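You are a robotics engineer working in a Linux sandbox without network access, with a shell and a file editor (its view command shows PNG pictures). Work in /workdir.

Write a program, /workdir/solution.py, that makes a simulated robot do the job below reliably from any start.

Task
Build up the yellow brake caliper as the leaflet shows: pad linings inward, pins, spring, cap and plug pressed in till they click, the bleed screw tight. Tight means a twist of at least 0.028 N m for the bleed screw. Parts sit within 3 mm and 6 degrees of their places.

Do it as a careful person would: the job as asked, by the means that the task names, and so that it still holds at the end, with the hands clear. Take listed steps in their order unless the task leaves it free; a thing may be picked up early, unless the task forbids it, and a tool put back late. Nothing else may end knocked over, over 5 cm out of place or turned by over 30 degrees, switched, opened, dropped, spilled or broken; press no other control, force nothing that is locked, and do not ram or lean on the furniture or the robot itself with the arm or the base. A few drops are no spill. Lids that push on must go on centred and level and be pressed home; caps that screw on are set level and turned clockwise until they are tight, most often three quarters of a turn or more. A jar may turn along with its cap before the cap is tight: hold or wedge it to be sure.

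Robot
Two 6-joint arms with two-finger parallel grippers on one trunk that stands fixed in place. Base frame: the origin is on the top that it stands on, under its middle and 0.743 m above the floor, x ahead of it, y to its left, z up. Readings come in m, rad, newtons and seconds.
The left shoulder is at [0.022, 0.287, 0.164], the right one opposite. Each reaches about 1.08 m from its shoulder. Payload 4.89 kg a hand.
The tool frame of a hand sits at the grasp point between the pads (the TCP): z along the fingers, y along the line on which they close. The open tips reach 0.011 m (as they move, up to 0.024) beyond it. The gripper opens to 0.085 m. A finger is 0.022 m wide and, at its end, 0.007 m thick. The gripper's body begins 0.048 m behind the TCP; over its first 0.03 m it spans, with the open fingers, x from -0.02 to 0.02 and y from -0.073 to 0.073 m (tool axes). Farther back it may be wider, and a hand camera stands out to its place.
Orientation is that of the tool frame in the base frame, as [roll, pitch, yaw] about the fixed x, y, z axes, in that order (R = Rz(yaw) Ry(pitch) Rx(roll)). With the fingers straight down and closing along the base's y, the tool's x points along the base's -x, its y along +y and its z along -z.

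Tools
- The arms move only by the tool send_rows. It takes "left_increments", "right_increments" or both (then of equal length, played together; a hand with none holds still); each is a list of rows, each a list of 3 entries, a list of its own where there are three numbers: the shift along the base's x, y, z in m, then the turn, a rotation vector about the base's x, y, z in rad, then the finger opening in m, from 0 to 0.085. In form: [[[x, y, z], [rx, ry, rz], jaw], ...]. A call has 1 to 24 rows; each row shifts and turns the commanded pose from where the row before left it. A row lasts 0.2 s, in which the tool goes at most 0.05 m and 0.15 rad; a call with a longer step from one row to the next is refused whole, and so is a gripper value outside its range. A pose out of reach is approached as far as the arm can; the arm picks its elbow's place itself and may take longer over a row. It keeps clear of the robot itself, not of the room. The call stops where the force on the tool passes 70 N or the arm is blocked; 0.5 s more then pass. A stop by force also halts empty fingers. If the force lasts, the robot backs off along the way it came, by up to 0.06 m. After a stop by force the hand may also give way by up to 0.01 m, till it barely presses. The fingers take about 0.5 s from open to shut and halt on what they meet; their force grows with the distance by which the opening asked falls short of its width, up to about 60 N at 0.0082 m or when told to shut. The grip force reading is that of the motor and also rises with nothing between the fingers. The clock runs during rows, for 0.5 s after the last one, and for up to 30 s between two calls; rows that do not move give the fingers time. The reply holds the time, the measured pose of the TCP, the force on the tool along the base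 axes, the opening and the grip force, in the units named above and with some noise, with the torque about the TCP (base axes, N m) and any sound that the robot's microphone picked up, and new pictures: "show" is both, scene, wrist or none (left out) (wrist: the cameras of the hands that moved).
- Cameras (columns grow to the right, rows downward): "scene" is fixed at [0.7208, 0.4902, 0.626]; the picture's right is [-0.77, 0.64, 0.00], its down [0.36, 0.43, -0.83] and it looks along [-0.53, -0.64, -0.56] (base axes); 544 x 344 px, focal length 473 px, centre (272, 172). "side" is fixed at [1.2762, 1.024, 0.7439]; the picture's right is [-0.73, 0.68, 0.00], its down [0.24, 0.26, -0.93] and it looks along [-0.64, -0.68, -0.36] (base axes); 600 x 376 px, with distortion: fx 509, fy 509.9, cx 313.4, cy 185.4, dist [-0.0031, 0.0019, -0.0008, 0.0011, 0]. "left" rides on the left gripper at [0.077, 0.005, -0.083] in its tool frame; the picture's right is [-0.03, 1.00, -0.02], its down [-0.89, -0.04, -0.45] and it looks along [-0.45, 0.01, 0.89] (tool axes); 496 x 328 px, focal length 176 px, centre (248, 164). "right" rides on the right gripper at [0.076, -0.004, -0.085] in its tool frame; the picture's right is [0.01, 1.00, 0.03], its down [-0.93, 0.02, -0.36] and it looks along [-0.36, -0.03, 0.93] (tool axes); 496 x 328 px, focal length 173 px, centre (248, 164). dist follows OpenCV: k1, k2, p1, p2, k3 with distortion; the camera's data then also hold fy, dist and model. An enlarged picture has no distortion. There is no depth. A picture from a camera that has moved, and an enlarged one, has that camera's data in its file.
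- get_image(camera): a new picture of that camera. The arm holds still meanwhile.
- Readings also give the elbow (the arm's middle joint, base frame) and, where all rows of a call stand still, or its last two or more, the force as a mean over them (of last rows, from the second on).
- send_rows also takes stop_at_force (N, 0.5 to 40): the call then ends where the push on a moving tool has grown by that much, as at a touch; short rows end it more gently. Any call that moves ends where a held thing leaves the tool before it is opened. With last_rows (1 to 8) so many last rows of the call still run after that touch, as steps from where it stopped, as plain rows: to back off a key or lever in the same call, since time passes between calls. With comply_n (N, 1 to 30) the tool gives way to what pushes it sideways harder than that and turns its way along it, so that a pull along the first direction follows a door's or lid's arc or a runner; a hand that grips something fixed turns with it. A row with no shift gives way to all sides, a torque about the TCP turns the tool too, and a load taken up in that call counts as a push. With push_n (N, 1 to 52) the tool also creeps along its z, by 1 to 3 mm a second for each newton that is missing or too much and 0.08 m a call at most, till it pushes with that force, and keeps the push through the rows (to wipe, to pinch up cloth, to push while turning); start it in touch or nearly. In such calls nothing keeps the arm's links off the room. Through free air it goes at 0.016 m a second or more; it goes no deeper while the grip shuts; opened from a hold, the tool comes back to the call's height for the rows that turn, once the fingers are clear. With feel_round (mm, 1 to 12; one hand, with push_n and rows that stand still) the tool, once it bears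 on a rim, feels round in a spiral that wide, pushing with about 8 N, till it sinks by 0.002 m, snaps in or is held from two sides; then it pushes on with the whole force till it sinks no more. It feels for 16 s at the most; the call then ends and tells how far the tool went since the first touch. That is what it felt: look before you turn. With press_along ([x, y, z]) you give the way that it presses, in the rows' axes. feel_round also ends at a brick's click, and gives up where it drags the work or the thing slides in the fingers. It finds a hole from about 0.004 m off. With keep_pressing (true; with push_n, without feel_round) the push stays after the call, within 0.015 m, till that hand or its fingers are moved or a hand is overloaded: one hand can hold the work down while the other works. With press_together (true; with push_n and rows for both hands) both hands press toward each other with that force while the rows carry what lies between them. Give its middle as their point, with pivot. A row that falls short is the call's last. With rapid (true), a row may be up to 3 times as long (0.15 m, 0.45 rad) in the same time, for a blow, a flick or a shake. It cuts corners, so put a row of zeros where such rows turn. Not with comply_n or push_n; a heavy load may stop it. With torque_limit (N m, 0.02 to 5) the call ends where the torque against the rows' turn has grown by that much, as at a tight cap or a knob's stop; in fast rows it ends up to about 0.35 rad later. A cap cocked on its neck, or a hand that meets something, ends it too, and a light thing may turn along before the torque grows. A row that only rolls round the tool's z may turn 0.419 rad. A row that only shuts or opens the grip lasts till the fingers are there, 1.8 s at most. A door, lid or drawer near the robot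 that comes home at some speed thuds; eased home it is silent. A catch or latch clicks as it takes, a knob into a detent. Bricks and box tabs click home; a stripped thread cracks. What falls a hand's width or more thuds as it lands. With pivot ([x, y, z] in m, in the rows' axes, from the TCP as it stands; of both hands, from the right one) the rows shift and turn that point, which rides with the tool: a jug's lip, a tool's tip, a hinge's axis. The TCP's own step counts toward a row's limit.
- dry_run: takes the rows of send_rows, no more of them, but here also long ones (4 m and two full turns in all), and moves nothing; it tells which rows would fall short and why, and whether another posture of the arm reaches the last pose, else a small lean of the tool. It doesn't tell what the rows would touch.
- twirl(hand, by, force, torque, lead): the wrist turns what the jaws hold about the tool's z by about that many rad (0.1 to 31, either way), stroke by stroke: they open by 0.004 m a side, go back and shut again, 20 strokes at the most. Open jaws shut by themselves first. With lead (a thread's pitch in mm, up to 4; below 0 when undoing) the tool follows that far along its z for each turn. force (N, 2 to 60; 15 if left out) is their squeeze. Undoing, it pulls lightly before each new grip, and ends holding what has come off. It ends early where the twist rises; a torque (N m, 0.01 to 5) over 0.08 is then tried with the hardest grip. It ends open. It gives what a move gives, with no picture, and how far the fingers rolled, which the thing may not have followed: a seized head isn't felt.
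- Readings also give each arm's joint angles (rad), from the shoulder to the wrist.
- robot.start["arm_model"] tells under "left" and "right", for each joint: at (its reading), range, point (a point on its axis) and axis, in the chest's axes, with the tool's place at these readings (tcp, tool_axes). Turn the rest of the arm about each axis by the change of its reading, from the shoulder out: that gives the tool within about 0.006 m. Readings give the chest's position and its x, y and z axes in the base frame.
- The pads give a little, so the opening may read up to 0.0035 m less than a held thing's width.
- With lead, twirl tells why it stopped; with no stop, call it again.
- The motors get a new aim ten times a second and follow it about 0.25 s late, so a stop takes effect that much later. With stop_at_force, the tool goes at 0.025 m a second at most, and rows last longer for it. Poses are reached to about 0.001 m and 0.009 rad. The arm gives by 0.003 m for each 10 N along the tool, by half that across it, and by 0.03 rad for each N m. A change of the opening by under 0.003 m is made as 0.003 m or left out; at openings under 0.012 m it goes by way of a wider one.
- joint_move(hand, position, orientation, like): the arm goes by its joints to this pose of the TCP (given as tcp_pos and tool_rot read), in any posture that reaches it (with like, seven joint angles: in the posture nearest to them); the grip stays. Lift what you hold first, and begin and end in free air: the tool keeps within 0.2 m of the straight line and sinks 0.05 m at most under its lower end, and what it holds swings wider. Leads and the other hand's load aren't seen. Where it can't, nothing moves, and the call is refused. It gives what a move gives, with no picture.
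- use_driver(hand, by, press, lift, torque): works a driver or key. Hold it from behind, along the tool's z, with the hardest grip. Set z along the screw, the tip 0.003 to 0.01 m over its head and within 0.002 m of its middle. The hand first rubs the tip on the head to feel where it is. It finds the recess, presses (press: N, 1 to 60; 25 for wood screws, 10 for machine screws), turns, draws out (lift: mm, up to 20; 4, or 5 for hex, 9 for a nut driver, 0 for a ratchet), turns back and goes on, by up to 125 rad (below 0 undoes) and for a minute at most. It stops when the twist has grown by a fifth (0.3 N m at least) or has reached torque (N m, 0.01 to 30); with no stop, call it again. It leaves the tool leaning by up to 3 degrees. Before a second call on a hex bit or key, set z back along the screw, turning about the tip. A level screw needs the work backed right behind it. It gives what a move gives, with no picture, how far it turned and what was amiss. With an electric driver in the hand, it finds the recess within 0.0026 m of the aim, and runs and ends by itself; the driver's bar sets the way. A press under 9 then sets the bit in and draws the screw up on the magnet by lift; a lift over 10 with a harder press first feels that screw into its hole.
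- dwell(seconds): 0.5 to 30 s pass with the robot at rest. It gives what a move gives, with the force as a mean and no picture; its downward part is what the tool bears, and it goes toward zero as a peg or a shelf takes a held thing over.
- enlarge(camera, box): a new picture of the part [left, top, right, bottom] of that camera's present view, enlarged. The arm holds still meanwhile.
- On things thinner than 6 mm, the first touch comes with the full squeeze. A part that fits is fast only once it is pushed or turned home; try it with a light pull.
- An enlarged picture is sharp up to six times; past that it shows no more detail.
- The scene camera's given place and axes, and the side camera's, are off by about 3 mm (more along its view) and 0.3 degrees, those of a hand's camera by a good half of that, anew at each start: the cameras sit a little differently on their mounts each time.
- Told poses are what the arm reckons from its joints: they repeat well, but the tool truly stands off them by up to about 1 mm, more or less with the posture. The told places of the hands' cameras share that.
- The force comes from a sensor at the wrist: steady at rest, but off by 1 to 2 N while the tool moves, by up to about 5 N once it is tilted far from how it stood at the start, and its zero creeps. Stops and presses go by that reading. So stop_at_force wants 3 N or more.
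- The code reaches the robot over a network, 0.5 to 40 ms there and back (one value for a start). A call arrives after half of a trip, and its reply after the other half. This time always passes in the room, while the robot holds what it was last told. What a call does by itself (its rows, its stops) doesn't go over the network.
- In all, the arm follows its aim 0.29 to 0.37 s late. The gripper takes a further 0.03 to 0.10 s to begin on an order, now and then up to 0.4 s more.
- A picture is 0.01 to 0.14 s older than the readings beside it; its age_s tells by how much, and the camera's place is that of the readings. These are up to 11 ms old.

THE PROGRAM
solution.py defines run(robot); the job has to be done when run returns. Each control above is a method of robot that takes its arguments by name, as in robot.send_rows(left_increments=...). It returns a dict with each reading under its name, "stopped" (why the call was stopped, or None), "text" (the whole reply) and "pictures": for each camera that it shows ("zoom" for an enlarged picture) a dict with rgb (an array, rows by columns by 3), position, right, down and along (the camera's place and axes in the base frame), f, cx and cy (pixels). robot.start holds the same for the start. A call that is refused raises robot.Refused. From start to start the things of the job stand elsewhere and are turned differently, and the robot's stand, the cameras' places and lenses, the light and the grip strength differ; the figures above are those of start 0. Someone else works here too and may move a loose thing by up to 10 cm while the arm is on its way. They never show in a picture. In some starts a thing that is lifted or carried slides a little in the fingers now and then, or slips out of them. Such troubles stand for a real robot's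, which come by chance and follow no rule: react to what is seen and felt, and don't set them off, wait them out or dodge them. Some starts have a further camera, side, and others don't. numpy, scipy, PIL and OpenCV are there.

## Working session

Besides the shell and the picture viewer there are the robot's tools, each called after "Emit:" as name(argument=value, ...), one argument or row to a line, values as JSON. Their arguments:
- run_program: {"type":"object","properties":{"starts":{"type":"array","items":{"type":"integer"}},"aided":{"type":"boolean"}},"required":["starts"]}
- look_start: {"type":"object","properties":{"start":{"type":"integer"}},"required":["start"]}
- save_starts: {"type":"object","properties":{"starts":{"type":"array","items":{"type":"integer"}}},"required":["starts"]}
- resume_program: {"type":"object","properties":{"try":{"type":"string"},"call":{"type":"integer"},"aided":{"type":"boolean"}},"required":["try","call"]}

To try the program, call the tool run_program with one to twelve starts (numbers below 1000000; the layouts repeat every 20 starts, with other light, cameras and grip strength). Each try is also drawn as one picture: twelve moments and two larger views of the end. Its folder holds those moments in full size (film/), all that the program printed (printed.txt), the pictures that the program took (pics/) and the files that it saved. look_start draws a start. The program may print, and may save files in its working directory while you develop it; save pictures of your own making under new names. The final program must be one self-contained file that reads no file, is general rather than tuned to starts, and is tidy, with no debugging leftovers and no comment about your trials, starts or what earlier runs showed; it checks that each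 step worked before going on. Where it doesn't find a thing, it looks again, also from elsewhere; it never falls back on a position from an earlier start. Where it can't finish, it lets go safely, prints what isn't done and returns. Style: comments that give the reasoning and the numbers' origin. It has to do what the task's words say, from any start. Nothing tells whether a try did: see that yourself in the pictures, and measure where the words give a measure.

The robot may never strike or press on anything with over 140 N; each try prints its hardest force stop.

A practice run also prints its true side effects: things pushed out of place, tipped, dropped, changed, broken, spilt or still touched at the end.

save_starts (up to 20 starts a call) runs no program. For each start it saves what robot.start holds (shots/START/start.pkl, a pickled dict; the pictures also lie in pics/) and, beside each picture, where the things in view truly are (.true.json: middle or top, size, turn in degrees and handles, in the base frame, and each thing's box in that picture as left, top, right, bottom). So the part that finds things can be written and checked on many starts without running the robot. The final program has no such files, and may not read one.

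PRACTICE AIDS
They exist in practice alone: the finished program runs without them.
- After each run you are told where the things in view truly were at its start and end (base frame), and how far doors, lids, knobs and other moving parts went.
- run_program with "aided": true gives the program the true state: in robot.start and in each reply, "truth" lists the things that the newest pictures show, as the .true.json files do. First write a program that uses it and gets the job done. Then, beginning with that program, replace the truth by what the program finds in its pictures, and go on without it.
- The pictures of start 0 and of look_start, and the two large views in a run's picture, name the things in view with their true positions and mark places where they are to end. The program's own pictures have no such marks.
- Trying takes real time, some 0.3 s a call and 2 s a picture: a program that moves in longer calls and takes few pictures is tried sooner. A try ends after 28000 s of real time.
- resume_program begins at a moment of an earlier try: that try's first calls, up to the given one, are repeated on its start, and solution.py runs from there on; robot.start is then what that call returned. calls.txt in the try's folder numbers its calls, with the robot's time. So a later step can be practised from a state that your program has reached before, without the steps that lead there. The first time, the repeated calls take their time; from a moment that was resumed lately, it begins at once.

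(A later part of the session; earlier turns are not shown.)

```bash
cd /workdir && cat src/j_parts.py src/k_survey.py
```

```text
# ---------------------------------------------------------------------------------------------
# The parts: how each is held, and how it goes in
# ---------------------------------------------------------------------------------------------

# tips: the fingertips' pose in the part's frame. width: the opening read when it is held there.
# cost: how much room the grip is worth less than the best one. short: how far from its seat the
# part is when the fingers are in the way and have to take it anew.
Grip = collections.namedtuple("Grip", "tips width cost short")

# nose: the point that enters first. way: where it goes, in the caliper's frame. stroke: from the
# nose entering to the seat. spins: the turns about z that leave the part as it is. squeeze: how far
# the jaws are told to shut beyond its width. bears: how far before its seat it may come to a stop
# by right, to be pressed or screwed on from there. clicks: whether it has a catch.
Kind = collections.namedtuple("Kind", "shape colour grips nose way stroke spins squeeze bears clicks")


def grips_at(x, z, lowest, width, yaws, leans=(0, -12, 12, -22, 22), cost=0.0, short=0.0):
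    """Grips with the fingers' middle line through a point (mm) and their lowest corner at a level.
    They may lean about the line on which they close, which takes the wrist round what is near."""
    grips = []
    for yaw, lean in itertools.product(yaws, leans):
        sin, cos = abs(math.sin(lean * DEG)), math.cos(lean * DEG)
        depth = (z - lowest - CORNER_X * sin - CORNER_RADIUS * (1 - cos)) / cos
        line = Pose(MM * np.array([x, 0, z]), pointing_down(yaw * DEG) @ turn(lean * DEG * Y))
        grips.append(Grip(line @ Pose(depth * MM * Z), width * MM, cost + abs(lean) / 100, short * MM))
    return grips


def pin_grips():
    """By the head, best with the camera over the point. Where the hand cannot get that far back
    from the caliper, by the shank between the cradle's posts, to be fed in hand over hand."""
    grips = []
    for yaw, cost in ((0, 0.0), (180, 0.6)):
        for lean in (0, -12, 12, -22, 22):
            grips += grips_at(-11.5 - abs(lean) / 7, 0, -8, 9.1, [yaw], [lean], cost)
        for x in (14, 22, 34, 39, 43, 47):
            grips += grips_at(x, 0, -8, 5, [yaw], [0], cost + 0.8 + x / 100, short=x + 13)
    return grips


def at(x, y, z, yaw=0, tip=ZERO):
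    """A pose from mm and degrees: first tipped by a rotation vector, then turned by yaw."""
    return Pose(MM * np.array([x, y, z]), turn(yaw * DEG * Z) @ turn(np.multiply(tip, DEG)))


FULL_GRIP = 10 * MM
STROKE = 120 * DEG  # the wrist turns the screw by two flats at a time
ALL_ROUND, FLATS = range(0, 360, 30), range(0, 360, 60)
# By the back plate's top, in the middle, where the fingers pass between the caliper's lugs.
PAD_KIND = Kind(PAD, DRAB, grips_at(0, -8, -16, 4.7, (0, 180)),
                -PAD_HEIGHT * MM * Z, -Z, 70.5 * MM, [0], FULL_GRIP, 2 * MM, False)
PIN_KIND = Kind(PIN, DRAB, pin_grips(), PIN_LENGTH * MM * X, Y, PIN_LENGTH * MM, [0], FULL_GRIP, 42 * MM, True)
# By the walls of its hat, so that the fingers stay clear of the pads.
SPRING_KIND = Kind(SPRING, STEEL, grips_at(0, 20, 12.5, 17.3, (90, 270)),
                   ZERO, -Z, 10 * MM, [0, 180], FULL_GRIP, 5 * MM, True)
# By two flats of its hexagon, and upright, as the wrist has to turn it.
SCREW_KIND = Kind(SCREW, BRASS, grips_at(0, -14, -17.3, 10.5, FLATS, [0]),
                  -SCREW_LENGTH * MM * Z, -Z, 10.1 * MM, FLATS, 5 * MM, 8 * MM, False)
PLUG_KIND = Kind(PLUG, RED, grips_at(0, -5, -9.5, 12.4, ALL_ROUND),
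                 -PLUG_LENGTH * MM * Z, -Z, 9 * MM, ALL_ROUND, FULL_GRIP, 5 * MM, True)
# The cap is hollow rubber: a full grip flattens it to 7 mm.
CAP_KIND = Kind(CAP, BLACK, grips_at(0, -5, -9, 12.8, ALL_ROUND),
                -CAP_LENGTH * MM * Z, -Z, 11 * MM, ALL_ROUND, 6 * MM, 6 * MM, True)

# Where the parts are laid out: the holder, the places in it, and how far from them they may sit.
HOLES = ((24, 42.7), (71.75, 42.7))
HOMES = {
    PAD: (RACK, [at(x, slot * RACK_SLOT_Y + side * 4.77, RACK_FLOOR + PAD_HEIGHT, 90 - 90 * side)
                 for slot in (-1, 1) for side in (-1, 1) for x in range(-28, 29, 7)], 0.002),
    PIN: (BLOCK, [at(x, side * CRADLE_Y, CRADLE_Z, 90 * side) for x in CRADLE_XS for side in (-1, 1)], 0.01),
    SCREW: (BLOCK, [at(x, y, 38.6, yaw) for x, y in HOLES for yaw in (0, 20, 40)], 0.005),
    PLUG: (BLOCK, [at(x, y, 32.1) for x, y in HOLES], 0.005),
    CAP: (BLOCK, [], 0)}

# The ways that a part can lie on a level top.
RESTS = {
    PAD: [at(0, 0, PAD_HEIGHT), at(0, 36, PLATE_HALF, 0, -90 * X), at(0, -36, -LINING_Y, 0, 90 * X)],
    PIN: [at(-35, 0, 4.55, 0, 1.6 * Y)],
    SPRING: [at(0, 0, 0), at(0, 0, 10.55, 0, 90 * X), at(0, 0, SPRING_HEIGHT, 0, 180 * X)],
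    SCREW: [at(0, -15, 5.3, 0, 90 * X)],
    PLUG: [at(0, 0, PLUG_LENGTH), at(0, -11, 6.1, 0, 102 * X), at(0, -11, 13.5, 0, 64 * X), at(0, 0, 0, 0, 180 * X)],
    CAP: [at(0, 0, CAP_LENGTH), at(0, -7, 6.4, 0, 90 * X), at(0, 0, 0, 0, 180 * X)]}

# seat: the part's place in the caliper's frame, turned the way that suits the hand.
Plan = collections.namedtuple("Plan", "hand grip seat tools")


class Part(Body):
    """A body that has a seat on the caliper. Its pose is None while it has yet to be found."""

    def __init__(self, name, kind, seat):
        super().__init__(kind.shape, None)
        self.name, self.kind, self.seat = name, kind, seat
        self.fast = False  # whether it has clicked, or been screwed tight
        self.traces = []   # the places where it was last known to be, the latest first

    def lose(self, place):
        self.pose, self.hand, self.traces = None, None, [place] + self.traces


def tool_at(pose, grip):
    """The tool's pose when it holds a part that is at this pose."""
    tips = pose @ grip.tips
    return Pose(tips.p - finger_reach(grip.width) * tips.R[:, 2], tips.R)


def opening(grip):
    """The jaws' opening on the way to a grip and away from it: 5 mm to spare on each side."""
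    return grip.width + 10 * MM


def hovering(tool):
    """The pose from which the camera takes its last look at a part, with the fingers clear of it."""
    return tool @ Pose(-0.05 * Z)


# A part sets out with its nose so far before the hole. Before that it is measured so far higher up,
# where it is clear of the caliper even if it has slid in the fingers.
STAND_OFF, OVER_SEAT = 3 * MM, 16 * MM


def before_seat(kind, seat, back, up=0.0):
    return seat.shifted(up * Z - back * kind.way)


def choose_plan(part, bench, caliper, begun):
    """The way to take a part to its seat that leaves the most room, and the tool poses on it. With
    begun, the part already sits in its hole and only has to be pushed on."""
    kind, ranked = part.kind, []
    for hand in HANDS:
        room, known = bench.room(hand, but=part, alone=True), {}
        for grip, seat in itertools.product(kind.grips, spun(part.seat, kind.spins)):
            if begun and norm(turn_between(part.pose.R, caliper.pose.R @ seat.R)) > 0.6:
                continue
            tools = [tool_at(part.pose, grip), tool_at(caliper.pose @ before_seat(kind, seat, grip.short), grip)]
            tools += [hovering(tool) for tool in tools]
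            if not begun:
                tools += [tool_at(caliper.pose @ before_seat(kind, seat, kind.stroke + STAND_OFF, up), grip)
                          for up in (0, OVER_SEAT)]
            if part.shape is SCREW:
                tools += [tools[1] @ upright(ZERO, share * STROKE) for share in (0.25, 0.5, 0.75, 1, 1.25)]
            keys = [(*tool.p.round(3), *tool.R.round(2).flat, grip.width) for tool in tools]
            for key, tool in zip(keys, tools):
                if key not in known:
                    posture = Posture(hand, tool)
                    known[key] = room.around(posture, opening(grip), at_fingers=1.5 * MM), posture.roll
            rooms, rolls = zip(*(known[key] for key in keys))
            cost = grip.cost + 0.1 * (hand != bench.busy) + 0.02 * (np.ptp(rolls) + np.abs(rolls).max())
            ranked.append((min(rooms), cost, Plan(hand, grip, seat, tools)))
    parking, best_worth, best = functools.cache(bench.parking), -math.inf, None
    for room, cost, plan in sorted(ranked, key=lambda entry: entry[1] - entry[0]):
        if room > 0 and room - cost > best_worth:
            room = min(room, parking(plan.hand)(plan.tools)[0])
            if room > 0 and room - cost > best_worth:
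                best_worth, best = room - cost, plan
    if not best:
        raise Trouble(f"neither hand has room to take the {part.name} to its seat")
    return best


# ---------------------------------------------------------------------------------------------
# Finding the things
# ---------------------------------------------------------------------------------------------

# The share of its edges that is found for a thing that is there is 0.5 to 0.9, by chance under 0.4.
SURE, LIKELY = 0.53, 0.42
PLAIN = 0.62  # the same for the best of the many poses that are tried for a loose part
WORK_RADIUS = 0.6  # the job's things stand round the caliper; what is further off is another's


class Survey:
    """Finds the things on the bench and keeps their places up to date."""

    def __init__(self, bench, parts):
        self.bench, self.rig, self.parts = bench, bench.rig, parts
        self.caliper, self.leaflet, self.block, self.rack = self.large = [
            Body(shape, None) for shape in (CALIPER, LEAFLET, BLOCK, RACK)]
        bench.things = self.large + parts
        self.wide_shots = [shot for shot in self.rig.first_shots if shot.camera.name != "side"]
        self.caliper_shots = []
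        self.calibrated = set()

    def look_around(self):
        """Finds the large things. Till then the arms only draw back, rise and roll."""
        wanted = ((self.caliper, YELLOW), (self.leaflet, PAPER), (self.block, WOOD), (self.rack, WOOD))
        for furthest, height, rolls in ((0.45, 0.5, (-1.5, -2.85)), (0.35, 0.62, (-2.2, 0)), (0.27, 0.42, (-1, -2))):
            for roll in rolls:
                for hand in HANDS:
                    swing, reach, _, _ = bearings(hand, self.wide_shots[0].tools[hand])
                    goal = held_out(hand, swing, np.clip(reach - 0.04, 0.22, furthest), height, roll)
                    self.rig.move(hand, *swung(hand, self.rig.tool(hand), goal))
                self.wide_shots += [self.rig.shot(hand) for hand in HANDS]
            self.wide_shots.append(self.rig.shot("scene"))
            if all(thing.pose or self.find_upright(thing, colour) for thing, colour in wanted):
                return
        raise Trouble("the caliper, the leaflet, the block and the rack were not all found")

    def candidates(self, shape, colour, count):
        """Poses on the bench where the colours suggest such a thing."""
        places = ColourMap(self.wide_shots, self.bench.height).places(
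            shape, colour, self.bench.size, [thing for thing in self.large if thing.pose])
        return itertools.islice((pose for pose in itertools.islice(places, 40) if self.is_near(pose.p)), count)

    def is_near(self, place):
        return not self.caliper.pose or norm(place - self.caliper.pose.p) < WORK_RADIUS

    def find_upright(self, thing, colour):
        """Tries the likely places of a thing with close-ups from all cameras, where they stand."""
        shape, others, found = thing.shape, self.bench.others(thing), []
        # The caliper tells the bench's height and the size; only the leaflet has a size of its own.
        doubts = doubt(0.01, 0.004 if shape is CALIPER else 0.001, 0, 0.1, 0.04 * (shape in (CALIPER, LEAFLET)))
        for guess in self.candidates(shape, colour, 5):
            if thing is self.leaflet:
                shots = self.wide_shots[-8:]
                poses = [pose for size in (0.95, 1, 1.06) for pose in spun(Pose(guess.p, guess.R, size), range(-12, 13, 4))]
            else:
                shots = self.rig.close_ups(self.rig.cameras, guess.out(shape.skin[::20]), 0.05, others)
                poses = spun(guess, [half + angle for half in (0, 180) for angle in range(-40, 41, 8)])
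            body = match_among(shape, poses, shots, 0.02 + shape.radius / 8, doubts, others)
            if thing is self.caliper and calibrated_fit(body, shots, doubts, [*2 * NEAR, *NEAR]) < LIKELY:
                for camera in self.rig.cameras.values():
                    camera.reset()
            found.append((body, shots))
            if body.match > (LIKELY if thing is self.caliper else SURE):
                break
        best, shots = max(found, key=lambda entry: entry[0].match, default=(thing, []))
        if best.match < LIKELY:
            return False
        thing.pose = best.pose
        if thing is self.caliper:
            self.bench.height, self.bench.size, self.caliper_shots = thing.pose.p[2], thing.pose.s, shots
        right_way_round(thing, shots, doubts, others)
        if thing is self.rack:
            self.sort_out(thing, shots)  # the pads stand tall enough to be in an arm's way
        return True

    def calibrate(self, hand):
        """Looks at the caliper from three sides and at the hand's own fingers. That gives the true
        seat of its camera, and the caliper's place and size to about half a millimetre."""
        bench, rig, caliper = self.bench, self.rig, self.caliper
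        if hand in self.calibrated:
            return
        # A sideways step gives the depth, a half turn the camera's own offset.
        poses = [pose for roll, aside in ((-1.5, 0.09), (-1.5, -0.09), (1.5, 0.09))
                 for pose in sorted(bench.viewpoints(hand, caliper.pose.p, aside),
                                    key=lambda pose: abs(Posture(hand, pose).roll - roll) + 10 * pose.p[2])[:1]]
        bench.make_way(hand, poses)
        rig.grip(hand, WIDE_OPEN)
        shots = []
        for pose in poses:
            bench.travel(hand, pose)
            shots += rig.close_ups([hand], caliper.pose.out(CALIPER.skin[::20]), 5 * MM)
        pads = box((-0.011, 0.011), (-0.05, 0.05), (-0.027, 0.011))
        shots += rig.close_ups([hand], rig.tool(hand).out(pads), 4 * MM)
        doubts = doubt(0.01, 0.01, 0.001, 0.05, 0.03)
        self.caliper_shots += shots
        calibrated_fit(caliper, self.caliper_shots, doubts, [*2 * NEAR, *NEAR], bench.others())
        if judge(caliper, shots, bench.others()) < LIKELY:
            raise Trouble("the caliper does not show clearly from close by")
        self.calibrated.add(hand)
        rise = caliper.pose.p[2] - bench.height
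        bench.height, bench.size = caliper.pose.p[2], caliper.pose.s
        for thing in bench.others(caliper, self.leaflet):
            thing.pose = Pose(thing.pose.p + rise * Z, thing.pose.R, bench.size)

    def sort_out(self, holder, shots):
        """Looks in a holder's places for those of its parts that have yet to be seen."""
        for part in self.parts:
            shape, homes, play = HOMES.get(part.shape, (None,) * 3)
            if shape is holder.shape and not part.pose and homes:
                self.pick_out(part, [holder.pose @ home for home in homes], play, shots, 0.3 if part.shape is PAD else LIKELY)
            elif shape is holder.shape and not part.pose:
                body = self.spot(part, shots[0])
                part.pose = body.pose if body.match > PLAIN else None

    def best_of(self, part, poses, reach, shots):
        """The best match for a part so far round some poses; it counts only if it has its colour."""
        others, colour = self.bench.others(part), part.kind.colour
        body = match_among(part.shape, poses, shots, reach, doubt(3 * MM, 0.4 * MM, 0.003, 0.1), others, colour)
        if body.pose and max(tint(body, shot, colour, others) for shot in shots) < 0.3:
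            body.match = 0.0
        return body

    def pick_out(self, part, poses, reach, shots, enough):
        """Looks for a part so far round some poses, and takes its pose if it is there."""
        body = self.best_of(part, poses, reach, shots)
        if body.match >= enough:
            part.pose = body.pose
        return body.match >= enough

    def spot(self, part, shot):
        """Looks closely at whatever has a part's colour and breadth in a picture from above, and
        tries it in each way that it can lie on what is there. Returns the best match."""
        bench, patch, colour = self.bench, part.shape.patch, part.kind.colour
        others, best, looks = bench.others(part), Body(part.shape, None), 0
        breadth = math.sqrt(np.sort(np.ptp(patch.corners, axis=0))[:2].prod())
        scale = shot.scale(shot.at_height(shot.size / 2, bench.height))
        for pixel in itertools.islice(blobs(shot, colour, breadth * scale), 30):
            ray = shot.at_height(pixel, bench.height + np.arange(0.25, 110, 0.5) * MM)
            free = ray[shot.shows(ray, self.large)]
            if not len(free) or not shot.shows(ray[8:9], [self.leaflet])[0] or not self.is_near(free[0]):
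                continue
            for close in self.rig.close_ups([shot.camera.name], free[:20], 2 * part.shape.radius):
                for rest in RESTS[part.shape]:
                    poses = spun(upright(free[0], 0, bench.size) @ rest, range(0, 360, 6 if part.shape.radius > 0.03 else 15))
                    middles = [pose.out(patch.middle) for pose in poses]
                    poses = [pose.shifted(shot.at_height(pixel, middle[2]) - middle) for pose, middle in zip(poses, middles)]
                    body = self.best_of(part, poses, patch.radius, [close])
                    if body.match > best.match:
                        doubted = sum(norm(body.pose.p - place) < 0.02 for place in part.traces[1:])
                        body.match = plainness(body, close, BENCH if len(free) == len(ray) else WOOD, others) * 0.85 ** doubted
                    best = max(best, body, key=lambda body: body.match)
            looks += 1
            if best.match > PLAIN or looks == 8:
                break
        return best

    def in_hole(self, part, shots):
        """The best match for a part that sits in the caliper, anywhere along its way in."""
        backs = np.arange(0, part.kind.stroke, 5 * MM)
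        return self.settled(part, [self.caliper.pose @ before_seat(part.kind, part.seat, back) for back in backs], shots)

    def settled(self, part, poses, shots):
        """Fits a part that sits in its hole, from several first poses; the first is the likeliest.
        The hole holds it sideways but lets it tilt: a pin that is half out droops by some 4 degrees."""
        kind, caliper = part.kind, self.caliper.pose
        mouth = Pose(caliper.out(part.seat.out(kind.nose) - (kind.stroke - 6 * MM) * kind.way), caliper.R)
        play = 2 * MM if part.shape in (PAD, SPRING) else 0.3 * MM
        doubts = np.array([*np.maximum(play, 3 * MM * np.abs(kind.way)), 0.04, 0.04, 0.1 if part.shape is SCREW else 0.02, 0])
        turns = {PIN: [ZERO, 4 * X], SCREW: [ZERO, -20 * Z, 20 * Z]}.get(part.shape, [ZERO])
        bodies = [Body(part.shape, mouth @ at(0, 0, 0, 0, by) @ mouth.inverse() @ pose) for pose in poses for by in turns]
        for body in bodies:
            fit(body, shots, doubts, NEAR, self.bench.others(part), hinge=mouth)
        return max(bodies, key=lambda body: body.match + 0.04 * (body in bodies[:len(turns)]))

    def follow(self, holder, shots):
        """Measures a holder again, as someone may have moved it along with what is on it."""
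        before, others = holder.pose, self.bench.others(holder)
        riders = [part for part in others if part in self.parts and
                  np.all(np.abs(before.into(part.pose.p)[:2]) < holder.shape.corners.max(0)[:2])]
        doubts, near = doubt(5 * MM, 0.3 * MM, 0, 0.05), Body(holder.shape, before)
        if fit(near, shots, doubts, NEAR, others) < LIKELY and near.points > 100:
            near = match_among(holder.shape, spun(before, range(-40, 41, 5)), shots, 0.11, doubts, self.large[:2])
        if near.match > LIKELY and near.points > 100:
            holder.pose = near.pose
            for part in riders:
                part.pose = holder.pose @ before.inverse() @ part.pose

    def places_for(self, part):
        """Where to look: where it last was, in its holder, where its colour shows, round the caliper."""
        yield from part.traces[:2]
        yield from (holder.pose.p for holder in self.large if holder.shape is HOMES.get(part.shape, [None])[0])
        self.wide_shots += [self.rig.shot(name) for name in (*HANDS, "scene")]
        if part.shape is SPRING:
            yield from (pose.p for pose in self.candidates(SPRING, STEEL, 2))
        yield from (self.caliper.pose.out((x, y, 0)) for x in (-0.2, 0.2, 0, -0.4, 0.4) for y in (0.12, -0.08))

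    def find(self, part):
        """Looks for a part from above, place after place, till it is sure or has looked everywhere."""
        seen, found = [], [Body(part.shape, None)]
        for place in self.places_for(part):
            place = place * (1, 1, 0) + self.bench.height * Z
            if any(norm(place - other) < 0.04 for other in seen):
                continue
            seen.append(place)
            for shot in self.bench.look_at(place, 0.12):
                for holder in (self.block, self.rack):
                    if norm(holder.pose.p - place) < 0.2:
                        self.follow(holder, [shot])
                        self.sort_out(holder, [shot])
                if part.pose:
                    return
                if part.traces and norm(self.caliper.pose.p - place) < 0.12:
                    seated = (self.caliper.pose @ part.seat).out(part.shape.skin)
                    found.append(self.in_hole(part, self.close_look(shot.camera.name, seated, part.kind.stroke)))
                if found[-1].match < PLAIN:
                    found.append(self.spot(part, shot))
            if found[-1].match > PLAIN:
                break
        best = max(found, key=lambda body: body.match)
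        if best.match < 0.35:
            raise Trouble("it was not found")
        part.pose = best.pose

    def close_look(self, hand, points, margin=0.025):
        """Close-ups near the caliper, from the hand and the fixed cameras. An arm's told pose is off
        by up to 1 mm, so the caliper is measured anew by its camera, and the others are tied to that."""
        caliper, fixed = self.caliper, [name for name in self.rig.cameras if name not in HANDS]
        covers = [thing for thing in self.bench.things if thing.pose and thing is not caliper]
        shots = self.rig.close_ups([hand], points, max(margin, 0.025))
        if hand in self.calibrated:
            fit(caliper, shots, doubt(0.7 * MM, 0.1 * MM, 0, 0.001), FINE, covers)
        for shot in self.rig.close_ups(fixed, points, max(margin, 0.025), [self.leaflet]):
            gauge = Body(CALIPER, caliper.pose)
            if fit(gauge, [shot], doubt(1.5 * MM, 1.5 * MM), NEAR[1:], covers) > LIKELY:
                shot.told = shot.told.shifted(caliper.pose.p - gauge.pose.p)
                shots.append(shot)
        return shots
```

Emit:
run_program(
  starts=[51,52,53,54],
)

```text
start 51: the program ran to its end; ended at 483 s after 370 calls; force stops 0; side effects: none; picture: runs/028_start51/film.png
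truly, at the start (base frame, m): caliper pad middle [0.529, -0.451, 0.046], turned 70.0 degrees; caliper pad middle [0.466, -0.428, 0.046], turned 70.0 degrees; pad pin middle [0.588, 0.034, 0.028], turned 95.0 degrees; pad pin middle [0.584, 0.082, 0.028], turned 95.0 degrees; pad spring middle [0.237, -0.337, 0.01], turned 58.0 degrees; bleed screw middle [0.532, 0.125, 0.021], turned -14.0 degrees; dust cap middle [0.584, 0.119, 0.023], turned 30.0 degrees; inlet plug middle [0.528, 0.172, 0.018], turned 32.0 degrees; pad rack middle [0.497, -0.439, 0.011], turned 70.0 degrees; small parts block middle [0.577, 0.105, 0.013], turned 95.0 degrees; leaflet middle [0.293, -0.021, 0.131], turned 82.0 degrees
truly, at the end (base frame, m): caliper pad middle [0.505, -0.16, 0.065], turned -96.0 degrees; caliper pad middle [0.468, -0.155, 0.065], turned 84.0 degrees; pad pin middle [0.49, -0.18, 0.092], turned 84.0 degrees; pad pin middle [0.495, -0.135, 0.092], turned 84.0 degrees; pad spring middle [0.486, -0.157, 0.102], turned 84.0 degrees; bleed screw middle [0.449, -0.1, 0.103], turned 18.0 degrees; dust cap middle [0.449, -0.1, 0.115], turned 7.0 degrees; inlet plug middle [0.437, -0.205, 0.1], turned -13.0 degrees
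real 411 s, cpu 35, 255 calls, 91 pictures

start 52: the program ran to its end; ended at 594 s after 436 calls; force stops 0; side effects: none; picture: runs/028_start52/film.png
truly, at the start (base frame, m): caliper pad middle [0.526, -0.31, 0.046], turned 82.0 degrees; caliper pad middle [0.459, -0.301, 0.046], turned 82.0 degrees; pad pin middle [0.496, 0.098, 0.029], turned 117.0 degrees; pad pin middle [0.474, 0.14, 0.029], turned 117.0 degrees; pad spring middle [0.332, -0.318, 0.01], turned 81.0 degrees; bleed screw middle [0.409, 0.16, 0.021], turned 135.0 degrees; dust cap middle [0.47, 0.167, 0.023], turned -22.0 degrees; inlet plug middle [0.386, 0.203, 0.018], turned 63.0 degrees; pad rack middle [0.493, -0.305, 0.011], turned 82.0 degrees; small parts block middle [0.458, 0.159, 0.013], turned 117.0 degrees
truly, at the end (base frame, m): caliper pad middle [0.493, -0.086, 0.065], turned -84.0 degrees; caliper pad middle [0.455, -0.091, 0.065], turned 96.0 degrees; pad pin middle [0.477, -0.065, 0.093], turned 96.0 degrees; pad pin middle [0.482, -0.111, 0.093], turned 96.0 degrees; pad spring middle [0.473, -0.089, 0.103], turned 96.0 degrees; bleed screw middle [0.424, -0.04, 0.104], turned -73.0 degrees; dust cap middle [0.424, -0.04, 0.116], turned -32.0 degrees; inlet plug middle [0.435, -0.147, 0.101], turned 43.0 degrees
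back pad: it snags on its way in
real 544 s, cpu 33, 316 calls, 96 pictures

start 53: the program ran to its end; ended at 350 s after 333 calls; force stops 0; side effects: none; picture: runs/028_start53/film.png
truly, at the start (base frame, m): caliper pad middle [0.17, 0.236, 0.042], turned 77.0 degrees; caliper pad middle [0.235, 0.222, 0.042], turned 77.0 degrees; pad pin middle [0.127, -0.155, 0.024], turned -126.0 degrees; pad pin middle [0.1, -0.194, 0.024], turned -126.0 degrees; pad spring middle [0.337, 0.197, 0.006], turned -103.0 degrees; inlet plug middle [0.083, -0.3, 0.014], turned 51.0 degrees; brake cleaner can middle [0.629, 0.516, 0.093], turned -87.0 degrees; leaflet middle [0.404, -0.134, 0.117], turned -74.0 degrees
truly, at the end (base frame, m): caliper pad middle [0.121, 0.055, 0.061], turned 85.0 degrees; caliper pad middle [0.159, 0.054, 0.061], turned -95.0 degrees; pad pin middle [0.136, 0.078, 0.088], turned -95.0 degrees; pad pin middle [0.088, 0.036, 0.087], turned -94.0 degrees; pad spring middle [0.337, 0.197, 0.006], turned -103.0 degrees; inlet plug middle [0.083, -0.3, 0.014], turned 51.0 degrees
Stopped: the second pin is not in after 10 attempts. Not fitted: second pin, spring, bleed screw, inlet plug, dust cap
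real 330 s, cpu 28, 220 calls, 87 pictures

start 54: the program ran to its end; ended at 606 s after 473 calls; force stops 0; side effects: none; picture: runs/028_start54/film.png
truly, at the start (base frame, m): caliper pad middle [0.523, -0.248, 0.049], turned 66.0 degrees; caliper pad middle [0.462, -0.221, 0.049], turned 66.0 degrees; pad pin middle [0.419, 0.177, 0.031], turned 60.0 degrees; pad pin middle [0.443, 0.218, 0.031], turned 60.0 degrees; pad spring middle [0.378, -0.22, 0.013], turned 101.0 degrees; bleed screw middle [0.424, 0.284, 0.023], turned -19.0 degrees; dust cap middle [0.494, 0.238, 0.026], turned 46.0 degrees; inlet plug middle [0.448, 0.325, 0.021], turned 86.0 degrees; pad rack middle [0.493, -0.235, 0.014], turned 66.0 degrees; small parts block middle [0.45, 0.242, 0.016], turned 60.0 degrees
truly, at the end (base frame, m): caliper pad middle [0.487, -0.025, 0.068], turned -87.0 degrees; caliper pad middle [0.45, -0.026, 0.068], turned 93.0 degrees; pad pin middle [0.476, -0.048, 0.095], turned 92.0 degrees; pad pin middle [0.474, -0.003, 0.095], turned 92.0 degrees; pad spring middle [0.469, -0.026, 0.105], turned 92.0 degrees; bleed screw middle [0.423, 0.026, 0.106], turned 168.0 degrees; dust cap middle [0.423, 0.026, 0.118], turned 20.0 degrees; inlet plug middle [0.427, -0.081, 0.103], turned 57.0 degrees
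back pad: it snags on its way in
real 588 s, cpu 31, 352 calls, 97 pictures
```

View /workdir/runs/028_start51/film.png

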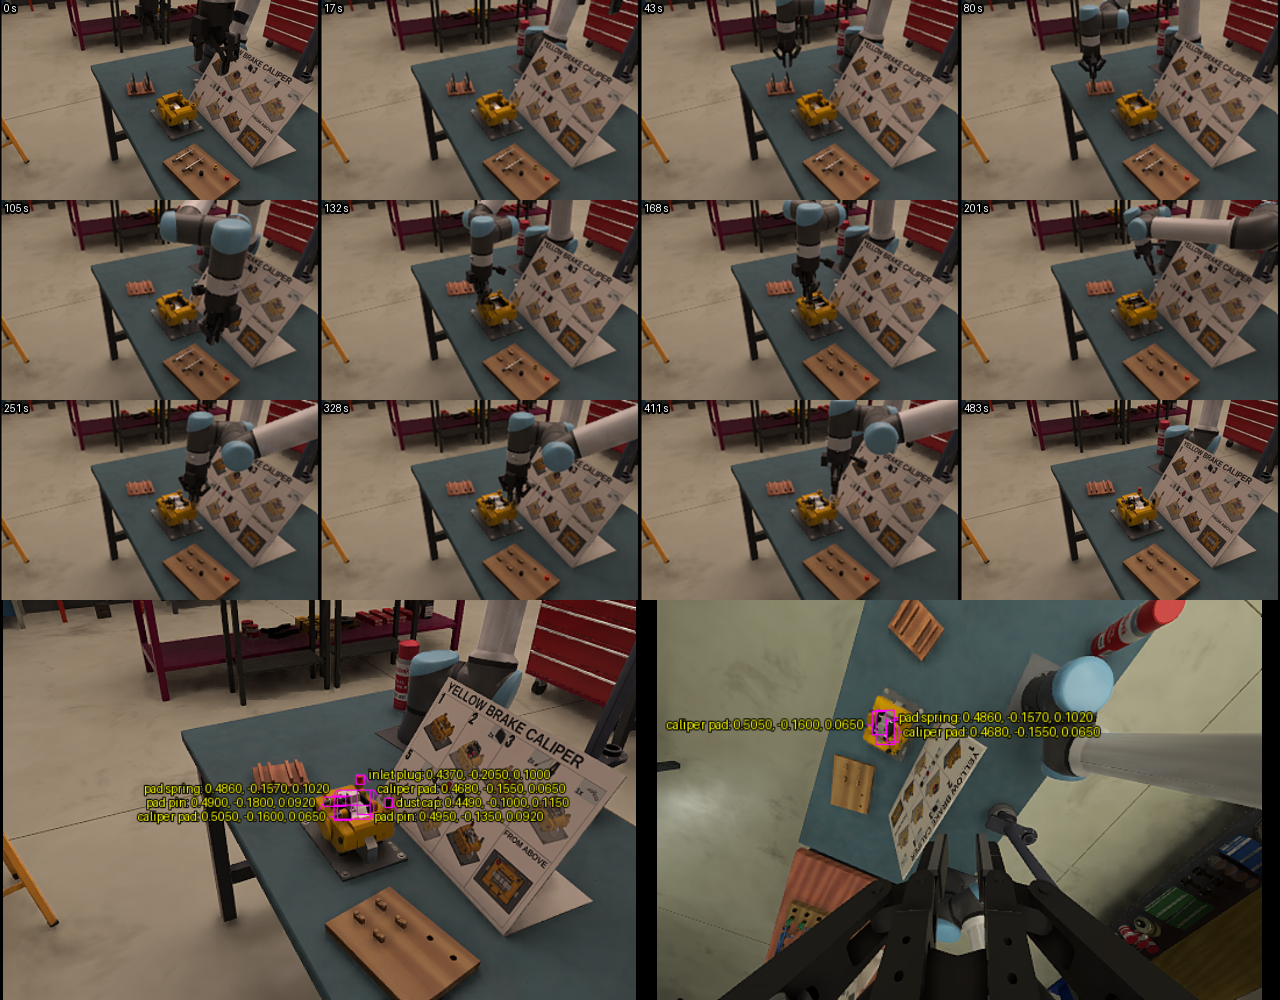

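```bash
cd /workdir && cat dev/tr.sh; cat dev/debug.py; wc -l runs/028_start51/trace.txt; grep -n "PLAN\|MEASURE\|PRINT" runs/028_start51/trace.txt | cut -c1-220
```

```text
#!/bin/bash
# tr.sh run from to [width]: compact trace lines (from/to: line numbers or /regex/)
d=$(ls -d /workdir/runs/*$1 | tail -1)
sed -n "$2,$3p" $d/trace.txt | sed -E "s/\{'stop_at_force': ([0-9.]+)\}/S\1/; s/install //; s/, /,/g; s/ s[01]\.[0-9]{3}//; s/'//g; s/-0\.0([],])/0\1/g; s/([[,])0\.0([],])/\10\2/g; s/\{stopped: .?stopped in row ([0-9]+) \([a-z]+ hand\): the (force on the tool changed|torque grew)[^}]*(got\"|measured one)/{STOP\1/; s/([0-9]\.[0-9]{3})[0-9e-]+/\1/g" | cut -c1-${4:-170}
# ---- development only: records pictures, calls and fits ----
import pickle, time, traceback
_LOG=open('trace.txt','w'); _SHOTS=[]; _FITS=[]; _T0=time.time(); _RIG=[]
def say(*a):
    print('%6.1f'%(_RIG[0].readings['clock'] if _RIG else 0),*a,file=_LOG,flush=True)
def _pp(p): return f"{(p.p*1000).round(1).tolist()} {(Rotation.from_matrix(p.R).as_euler('xyz')/DEG).round(1).tolist()} s{p.s:.3f}"
_NAMES={id(v):k for k,v in list(globals().items()) if isinstance(v,Shape)}
_si=Shot.__init__
def _shot_init(self,camera,picture,readings):
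    _si(self,camera,picture,readings)
    if _RIG and any(picture is p for p in _RIG[0].pictures.values()): return
    self.n=len(_SHOTS); q=dict(picture); q['rgb']=cv2.imencode('.png',np.asarray(picture['rgb'],np.uint8))[1]
    _SHOTS.append(dict(q,cam=camera.name,read={k:v for k,v in readings.items() if k not in('pictures','text','truth','arm_model')}))
Shot.__init__=_shot_init
_ri=Rig.__init__
def _rig_init(self,robot):
    _ri(self,robot); _RIG.append(self)
Rig.__init__=_rig_init
_fit=fit
def fit(body,shots,doubts,reaches,others=(),calibrate=False,hinge=None):
    before=body.pose; m=_fit(body,shots,doubts,reaches,others,calibrate,hinge)
    name=_NAMES.get(id(body.shape),'?'); caller=traceback.extract_stack(limit=2)[0].name
    _FITS.append(dict(shape=name,pose=(body.pose.p,body.pose.R,body.pose.s),before=(before.p,before.R,before.s),hand=body.hand,shots=[s.n for s in shots],cams=[(s.pose.p,s.pose.R) for s in shots],match=m,caller=caller,
        others=[(_NAMES.get(id(o.shape)),(o.pose.p,o.pose.R,o.pose.s),o.hand) for o in others if o is not body]))
    say(f' fit#{len(_FITS)-1} {caller} {name} {_pp(body.pose)} d{((body.pose.p-before.p)*1000).round(1).tolist()} m{m:.2f} n{body.points}',[s.camera.name[:2]+str(s.n) for s in shots])
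    return m
_call=Rig.call; _N=[0,None]
def _rig_call(self,control,**a):
    r=_call(self,control,**a); l=self.readings; _N[0]+=1
    h=a.get('hand') or next((k.split('_')[0] for k in a if k.endswith('increments')),_N[-1] or 'left'); _N[1:]=[h]
    st=[f.name for f in traceback.extract_stack(limit=7)[:-1] if f.name not in('move','shift','stay')][-2:]
    say(*st,h[0],len(a.get(h+'_increments',[])),{k:v for k,v in a.items() if not k.endswith('increments') and k!='hand'} or '',(np.array(l[h+'_tcp_pos'])*1000).round(1).tolist(),'F',self.force(h).round(1).tolist(),'gap',round(self.gap(h)*1000,1),l[h+'_gripper_force'],*(['T',l[h+'_torque'][2],'j',l[h+'_joint angles'][-1]] if 'tighten' in st else []),
        {k:v for k,v in l.items() if not k.startswith(('left_','right_','chest','stopped in')) and v and 'joints allow' not in k and k not in('clock','text','pictures','truth','arm_model','stops so far')} or '')
    return r
Rig.call=_rig_call
_way=Room.way
def _room_way(self,hand,start,goal,jaw,load=None):
    r=_way(self,hand,start,goal,jaw,load); say(' way',hand,bearings(hand,start).round(2),bearings(hand,goal).round(2),'room %.2f top %.2f n %d'%(r[0],max(p.p[2] for p in r[1]),len(r[1]))); return r
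Room.way=_room_way
class _Spy:
    def __init__(s,r): s._r=r
    def __getattr__(s,k): return getattr(s._r,k)
    def dry_run(s,**a):
        r=s._r.dry_run(**a); b=[v for k,v in r.items() if 'fall short' in k]
        if b: say(' DRY',b[0][:400])
        return r
_cp=choose_plan
def choose_plan(part,bench,caliper,begun):
    p=_cp(part,bench,caliper,begun); say('PLAN',part.name,p.hand,'begun'*bool(begun),'cost %.2f short %.3f'%(p.grip.cost,p.grip.short),[bearings(p.hand,t).round(2).tolist() for t in p.tools[:2]]); return p
_me=Job.measure
def _measure(self,part,hand):
    r=_me(self,part,hand); say('MEASURE',part.name,'fast'*bool(part.fast),((self.caliper.pose.into(part.pose.p)-part.seat.p)/MM).round(1),round(part.pose.lean/DEG,1)); return r
Job.measure=_measure
_print=print
def print(*a,**k):
    _print(*a,**k)
    if not k: say('PRINT',*a)
_run=run
def run(robot):
    try: _run(_Spy(robot))
    except Exception: 
        say(traceback.format_exc()); print(traceback.format_exc()[-600:])
    pickle.dump((_SHOTS,_FITS),open('log.pkl','wb'))
    print('real %.0f s, cpu %.0f, %d calls, %d pictures'%(time.time()-_T0,time.process_time(),_N[0],len(_SHOTS)))
534 runs/028_start51/trace.txt
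38:  11.6 PLAN back pad right  cost 0.00 short 0.000 [[-0.35, 0.38, 0.09, -1.57], [0.3, 0.46, 0.11, -1.16]]
106:  67.3 MEASURE back pad  [-0.  -0.3  0. ] 0.2
107:  67.3 PLAN front pad right  cost 0.00 short 0.000 [[-0.35, 0.45, 0.09, 1.57], [0.26, 0.5, 0.11, -1.2]]
138: 100.9 MEASURE front pad  [-0.5 -0.3  0.2] 1.5
167: 104.7 PLAN first pin right  cost 0.00 short 0.000 [[0.49, 0.72, 0.05, 0.42], [0.2, 0.51, 0.11, 0.31]]
205: 136.9 MEASURE first pin fast [-0.1  0.1  0.1] 0.1
206: 136.9 PLAN second pin right  cost 0.00 short 0.000 [[0.55, 0.75, 0.05, 0.48], [0.29, 0.54, 0.11, 0.4]]
243: 167.6 MEASURE second pin fast [-0.  -0.2 -0.1] 0.4
261: 180.9 PLAN spring left  cost 0.22 short 0.000 [[1.16, 0.77, 0.04, 0.61], [0.74, 0.71, 0.13, 0.63]]
304: 228.0 MEASURE spring fast [0.  0.1 0.1] 0.1
305: 228.0 PLAN bleed screw left  cost 0.00 short 0.000 [[0.31, 0.54, 0.04, -1.17], [0.72, 0.64, 0.13, 1.13]]
452: 408.9 MEASURE bleed screw fast [-0.   0.   0.1] 0.3
453: 408.9 PLAN inlet plug left  cost 0.00 short 0.000 [[0.23, 0.51, 0.04, 0.31], [0.84, 0.72, 0.13, 0.21]]
492: 444.1 MEASURE inlet plug fast [0.1 0.  0.1] 0.2
493: 444.1 PLAN dust cap left  cost 0.00 short 0.000 [[0.3, 0.59, 0.05, 0.04], [0.72, 0.64, 0.14, 0.09]]
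529: 476.6 MEASURE dust cap fast [0.  0.2 0.3] 1.3
534: 482.7 PRINT real 411 s, cpu 35, 255 calls, 91 pictures
```

```bash
cd /workdir && dev/tr.sh 028_start51 328 345 190; echo ...; dev/tr.sh 028_start51 410 445 190; echo ...; dev/tr.sh 028_start51 500 530 190
```

```text
 243.5  fit#177 <lambda> SCREW [-3.6,0,13.2] [179.9,-6.2,0] d[0.1,0,0.8] m0.27 n388 [le72,sc73,si74]
 243.5  fit#178 <lambda> SCREW [-5.1,-0.1,13.8] [179.9,1.2,0] d[0,-0.1,1.4] m0.34 n394 [le72,sc73,si74]
 243.5  fit#179 <lambda> SCREW [-4.7,0,13.0] [179.9,8.3,0] d[1.8,0,0.5] m0.34 n388 [le72,sc73,si74]
 243.5  fit#180 <lambda> SCREW [-7.5,0,11.0] [179.9,19.2,0] d[1.1,0,-2.0] m0.34 n391 [le72,sc73,si74]
 243.5  fit#181 <lambda> SCREW [2.5,0,7.1] [179.9,-19.6,0] d[-0.8,0,-0.8] m0.26 n326 [le72,sc73,si74]
 243.5  fit#182 <lambda> SCREW [0.7,0,6.9] [179.9,-5.3,0] d[-0.6,0,-0.5] m0.47 n326 [le72,sc73,si74]
 243.5  fit#183 <lambda> SCREW [0.2,0,7.0] [179.9,-1.4,0] d[0.3,0,-0.3] m0.49 n329 [le72,sc73,si74]
 243.5  fit#184 <lambda> SCREW [-2.2,0,9.9] [179.9,6.4,0] d[-0.7,0,2.5] m0.43 n369 [le72,sc73,si74]
 243.5  fit#185 <lambda> SCREW [-4.0,0,4.8] [179.9,18.8,0] d[-0.4,0,-3.1] m0.23 n322 [le72,sc73,si74]
 243.5  fit#186 <lambda> SCREW [3.2,-0.1,14.7] [179.9,-20.5,0] d[-0.1,-0.1,1.9] m0.21 n376 [le72,sc73,si74]
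 243.5  fit#187 <lambda> SCREW [1.6,0,15.4] [179.9,-9.0,0] d[0.4,0,3.0] m0.28 n381 [le72,sc73,si74]
 243.5  fit#188 <lambda> SCREW [-0.8,0,11.0] [179.9,1.2,0] d[-0.7,0,-1.3] m0.26 n358 [le72,sc73,si74]
 243.5  fit#189 <lambda> SCREW [-2.3,0,9.9] [179.9,6.5,0] d[-0.8,0,-2.5] m0.43 n369 [le72,sc73,si74]
 243.5  fit#190 <lambda> SCREW [-5.1,0,12.5] [179.9,20.2,0] d[-1.5,0,-0.5] m0.31 n385 [le72,sc73,si74]
 243.5  fit#191 <lambda> SCREW [9.1,0.2,9.9] [179.9,-20.4,0] d[0.7,0.2,2.0] m0.23 n304 [le72,sc73,si74]
 243.5  fit#192 <lambda> SCREW [4.5,-0.1,10.6] [179.9,-9.1,0] d[-1.8,-0.1,3.2] m0.29 n349 [le72,sc73,si74]
 243.5  fit#193 <lambda> SCREW [6.3,0,5.4] [179.9,-0.9,0] d[1.4,0,-1.9] m0.17 n312 [le72,sc73,si74]
 243.5  fit#194 <lambda> SCREW [2.3,0.1,4.6] [179.9,10.1,0] d[-1.2,0.1,-2.9] m0.24 n287 [le72,sc73,si74]
...
 358.8 tighten grip l 1  [448.6,-99.8,126.4] F [-0.2,-0.1,0.1] gap 20.4 0.0 T 0.0 j -0.962 
 360.8 tighten roll l 6  [448.7,-99.7,126.2] F [0.1,-0.4,0] gap 20.4 0.0 T -0.01 j 1.14 
 361.9 tighten grip l 1  [448.7,-99.8,126.5] F [0.3,-1.0,-0.3] gap 10.5 27.8 T 0.0 j 1.141 
 368.3 tighten roll l 24 {pivot: [0,0.0,0],torque_limit: 0.085} [448.7,-99.8,126.3] F [-0.2,0.3,-0.1] gap 10.5 27.5 T -0.01 j -0.538 
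 371.2 tighten roll l 6 {pivot: [0,0.0,0],torque_limit: 0.085} [448.7,-99.8,126.2] F [0.2,-0.2,-0.3] gap 10.5 27.8 T 0.0 j -0.955 
 373.2 tighten grip l 1  [448.6,-99.6,126.9] F [0.1,0,-0.7] gap 20.4 0.1 T 0.01 j -0.955 
 375.2 tighten roll l 6  [448.8,-99.9,127.1] F [0,-0.5,-0.1] gap 20.4 0.0 T -0.01 j 1.133 
 376.1 tighten settle l 1  [448.7,-99.8,125.1] F [0,-0.3,0.1] gap 20.4 0.1 T 0.0 j 1.133 
 377.2 tighten grip l 1  [448.9,-99.8,125.2] F [0.2,-0.1,0.3] gap 10.5 27.6 T -0.01 j 1.133 
 382.7 tighten roll l 24 {pivot: [0,0.0,0],torque_limit: 0.085} [449.0,-99.8,125.0] F [-0.4,-0.5,0] gap 10.5 27.2 T 0.01 j -0.538 
 384.6 tighten roll l 6 {pivot: [0,0.0,0],torque_limit: 0.085} [448.9,-99.9,124.9] F [-0.3,-0.2,0] gap 10.5 27.6 T 0.0 j -0.958 
 385.7 tighten grip l 1  [448.9,-99.9,124.9] F [-0.2,-0.2,0.1] gap 20.4 0.1 T -0.01 j -0.958 
 387.7 tighten roll l 6  [448.8,-99.9,125.3] F [0.2,-0.3,-0.1] gap 20.4 0.2 T 0.0 j 1.14 
 388.8 tighten grip l 1  [448.8,-99.9,125.3] F [0.2,-0.3,-0.1] gap 10.5 28.2 T -0.02 j 1.136 
 393.0 tighten roll l 24 {pivot: [0,0.0,0],torque_limit: 0.085} [448.8,-99.8,125.1] F [0.1,-0.1,0.2] gap 10.5 28.6 T -0.01 j -0.04 {STOP19}
 394.0 tighten roll l 11 {torque_limit: 0.085} [448.8,-99.8,125.1] F [-0.3,-0.5,0.1] gap 10.5 28.2 T -0.02 j -0.04 {STOP3}
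 395.1 tighten roll l 2  [448.8,-99.8,125.1] F [-0.1,-0.4,0.1] gap 10.5 28.2 T 0.04 j -0.042 
 396.2 tighten twist l 0 {seconds: 0.5} [448.8,-99.8,125.1] F [-0.1,-0.4,0.1] gap 10.5 27.7 T 0.05 j -0.042 
 397.2 tighten twist l 0 {seconds: 0.5} [448.8,-99.8,125.1] F [-0.1,-0.4,0.1] gap 10.5 28.1 T 0.05 j -0.042 
 398.2 tighten twist l 0 {seconds: 0.5} [448.8,-99.8,125.1] F [-0.1,-0.4,0.1] gap 10.5 28.0 T 0.05 j -0.042 
 399.2 tighten twist l 0 {seconds: 0.5} [448.8,-99.8,125.1] F [-0.1,-0.4,0.1] gap 10.5 28.1 T 0.06 j -0.042 
 400.3 tighten twist l 0 {seconds: 0.5} [448.8,-99.8,125.1] F [-0.1,-0.4,0.1] gap 10.5 27.9 T 0.06 j -0.042 
 401.2 tighten roll l 1  [448.8,-99.8,125.2] F [-0.1,-0.4,0] gap 10.5 27.6 T 0.14 j -0.047 
 402.2 tighten twist l 0 {seconds: 0.5} [448.8,-99.8,125.2] F [0,-0.4,0.2] gap 10.5 28.3 T 0.13 j -0.047 
 403.2 tighten twist l 0 {seconds: 0.5} [448.8,-99.8,125.2] F [0,-0.4,0.2] gap 10.5 27.9 T 0.11 j -0.047 
 404.3 tighten twist l 0 {seconds: 0.5} [448.8,-99.8,125.2] F [0,-0.3,0.2] gap 10.5 28.6 T 0.11 j -0.047 
 405.3 tighten twist l 0 {seconds: 0.5} [448.8,-99.8,125.2] F [0,-0.4,0.2] gap 10.5 27.9 T 0.12 j -0.047 
 406.3 tighten twist l 0 {seconds: 0.5} [448.8,-99.8,125.2] F [0,-0.4,0.2] gap 10.5 28.2 T 0.11 j -0.047 
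 407.4 let_go grip l 1  [448.8,-99.8,125.1] F [0,-0.2,0.1] gap 20.4 0.0 
 408.9 attempt let_go l 4  [448.6,-99.6,175.4] F [-0.1,0.1,-0.3] gap 20.4 0.1 
 408.9  fit#201 close_look CALIPER [486.3,-157.5,-2.6] [0.1,-0.1,83.6] d[0.1,-0.1,0] m0.60 n1497 [le75]
 408.9  fit#202 close_look CALIPER [487.0,-156.4,-1.8] [0.1,-0.1,83.6] d[0.7,1.0,0.8] m0.70 n1227 [sc76]
 408.9  fit#203 close_look CALIPER [486.8,-158.2,-2.2] [0.1,-0.1,83.6] d[0.5,-0.7,0.4] m0.67 n1172 [si77]
 408.9  fit#204 settled SCREW [448.9,-100.0,117.9] [-0.1,-0.3,138.2] d[0.1,-0.2,-0.2] m0.71 n442 [le75,sc76,si77]
 408.9  fit#205 settled SCREW [448.9,-100.0,117.9] [-0.2,-0.4,123.3] d[0,-0.2,-0.2] m0.52 n443 [le75,sc76,si77]
 408.9  fit#206 settled SCREW [448.9,-100.0,117.9] [-0.2,-0.4,151.3] d[0.2,-0.1,-0.2] m0.54 n442 [le75,sc76,si77]
...
 455.5 attempt carry_in l 5  [583.2,118.9,80.1] F [-0.3,-0.5,-0.6] gap 9.6 15.9 
 455.5  way left [0.3  0.59 0.08 0.05] [0.72 0.64 0.18 0.08] room 1.00 top 0.18 n 9
 458.3 carry_in travel l 10  [448.9,-100.0,182.3] F [0,0.2,-0.5] gap 9.6 16.4 
 459.6 attempt carry_in l 1 S7.0 [448.9,-100.0,166.1] F [0.3,-0.1,0] gap 9.6 15.7 
 459.6  fit#225 close_look CALIPER [486.5,-157.2,-2.6] [0.1,-0.1,83.6] d[0.4,0.2,0] m0.59 n1245 [le86]
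 459.6  fit#226 close_look CALIPER [486.3,-157.3,-2.5] [0.1,-0.1,83.6] d[-0.2,-0.1,0.1] m0.79 n204 [si87]
 459.6  fit#227 see_in_hand ? [-0.3,-0.1,15.7] [-179.9,-1.7,-0.1] d[-0.3,-0.1,-0.1] m0.57 n123 [le86,si87]
 460.8 carry_in settle l 1  [449.0,-100.1,166.4] F [0.3,-0.4,-0.2] gap 9.6 15.6 
 462.2 attempt carry_in l 1 S7.0 [449.4,-99.5,151.3] F [-0.2,-0.2,0.1] gap 12.3 30.2 
 463.1 carry_in settle l 1  [449.4,-99.6,149.8] F [-0.1,-0.4,0.3] gap 12.9 32.8 
 464.0 carry_in settle l 1  [449.4,-99.6,149.8] F [0,-0.1,0.3] gap 12.9 32.2 
 464.9 carry_in settle l 1  [448.9,-100.6,150.9] F [0.1,-0.2,0.3] gap 12.9 32.6 
 465.9 carry_in settle l 1  [449.2,-99.7,150.7] F [0.1,-0.2,-0.1] gap 12.9 32.7 
 467.0 slide tare l 2  [449.2,-99.7,150.7] F [0,-0.1,0] gap 12.9 32.3 
 468.5 carry_in slide l 1 S7.0 [449.4,-99.8,138.6] F [-0.7,-0.3,0.6] gap 12.9 32.0 {STOP1}
 469.4 attempt press l 1  [449.4,-99.8,138.4] F [-1.8,0.9,6.7] gap 12.9 32.9 
 470.3 attempt press l 1  [449.3,-100.0,138.3] F [-2.8,1.8,11.1] gap 12.9 32.3 
 471.2 attempt press l 1  [449.2,-100.0,138.2] F [-1.2,1.2,15.0] gap 12.9 32.3 
 472.1 attempt press l 1  [449.2,-100.1,137.4] F [-2.2,2.8,19.8] gap 12.9 32.8 {heard: snap}
 473.1 press ease l 1  [449.2,-99.9,137.4] F [-0.4,-3.4,5.8] gap 12.9 32.7 
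 474.0 press ease l 1  [449.2,-100.0,137.4] F [1.9,-2.0,1.8] gap 12.9 32.5 
 475.1 let_go grip l 1  [448.1,-99.2,135.9] F [0.2,-0.5,0.3] gap 22.8 0.0 
 476.6 attempt let_go l 4  [449.7,-100.2,186.0] F [0.1,0,-0.3] gap 22.8 0.0 
 476.6  fit#228 close_look CALIPER [486.3,-157.2,-2.6] [0.1,-0.1,83.6] d[-0.2,0,0] m0.58 n1395 [le88]
 476.6  fit#229 close_look CALIPER [486.9,-156.5,-1.9] [0.1,-0.1,83.6] d[0.6,0.8,0.7] m0.74 n1019 [sc89]
 476.6  fit#230 close_look CALIPER [486.6,-157.8,-2.3] [0.1,-0.1,83.6] d[0.3,-0.5,0.3] m0.75 n721 [si90]
 476.6  fit#231 settled CAP [448.8,-99.7,121.1] [-0.2,1.3,143.6] d[-0.3,0.2,-0.6] m0.90 n239 [le88,sc89,si90]
 476.6  fit#232 settled CAP [448.7,-99.7,121.1] [-0.1,1.4,143.6] d[-0.3,0.3,-4.6] m0.90 n239 [le88,sc89,si90]
 476.6  fit#233 settled CAP [448.8,-99.7,126.9] [-0.1,0.9,143.6] d[-0.3,0.2,-2.8] m0.36 n243 [le88,sc89,si90]
 476.6 MEASURE dust cap fast [0.  0.2 0.3] 1.3
 476.6  way left [0.72 0.64 0.19 0.09] [ 0.5   0.27  0.6  -1.5 ] room 1.00 top 0.60 n 17
```

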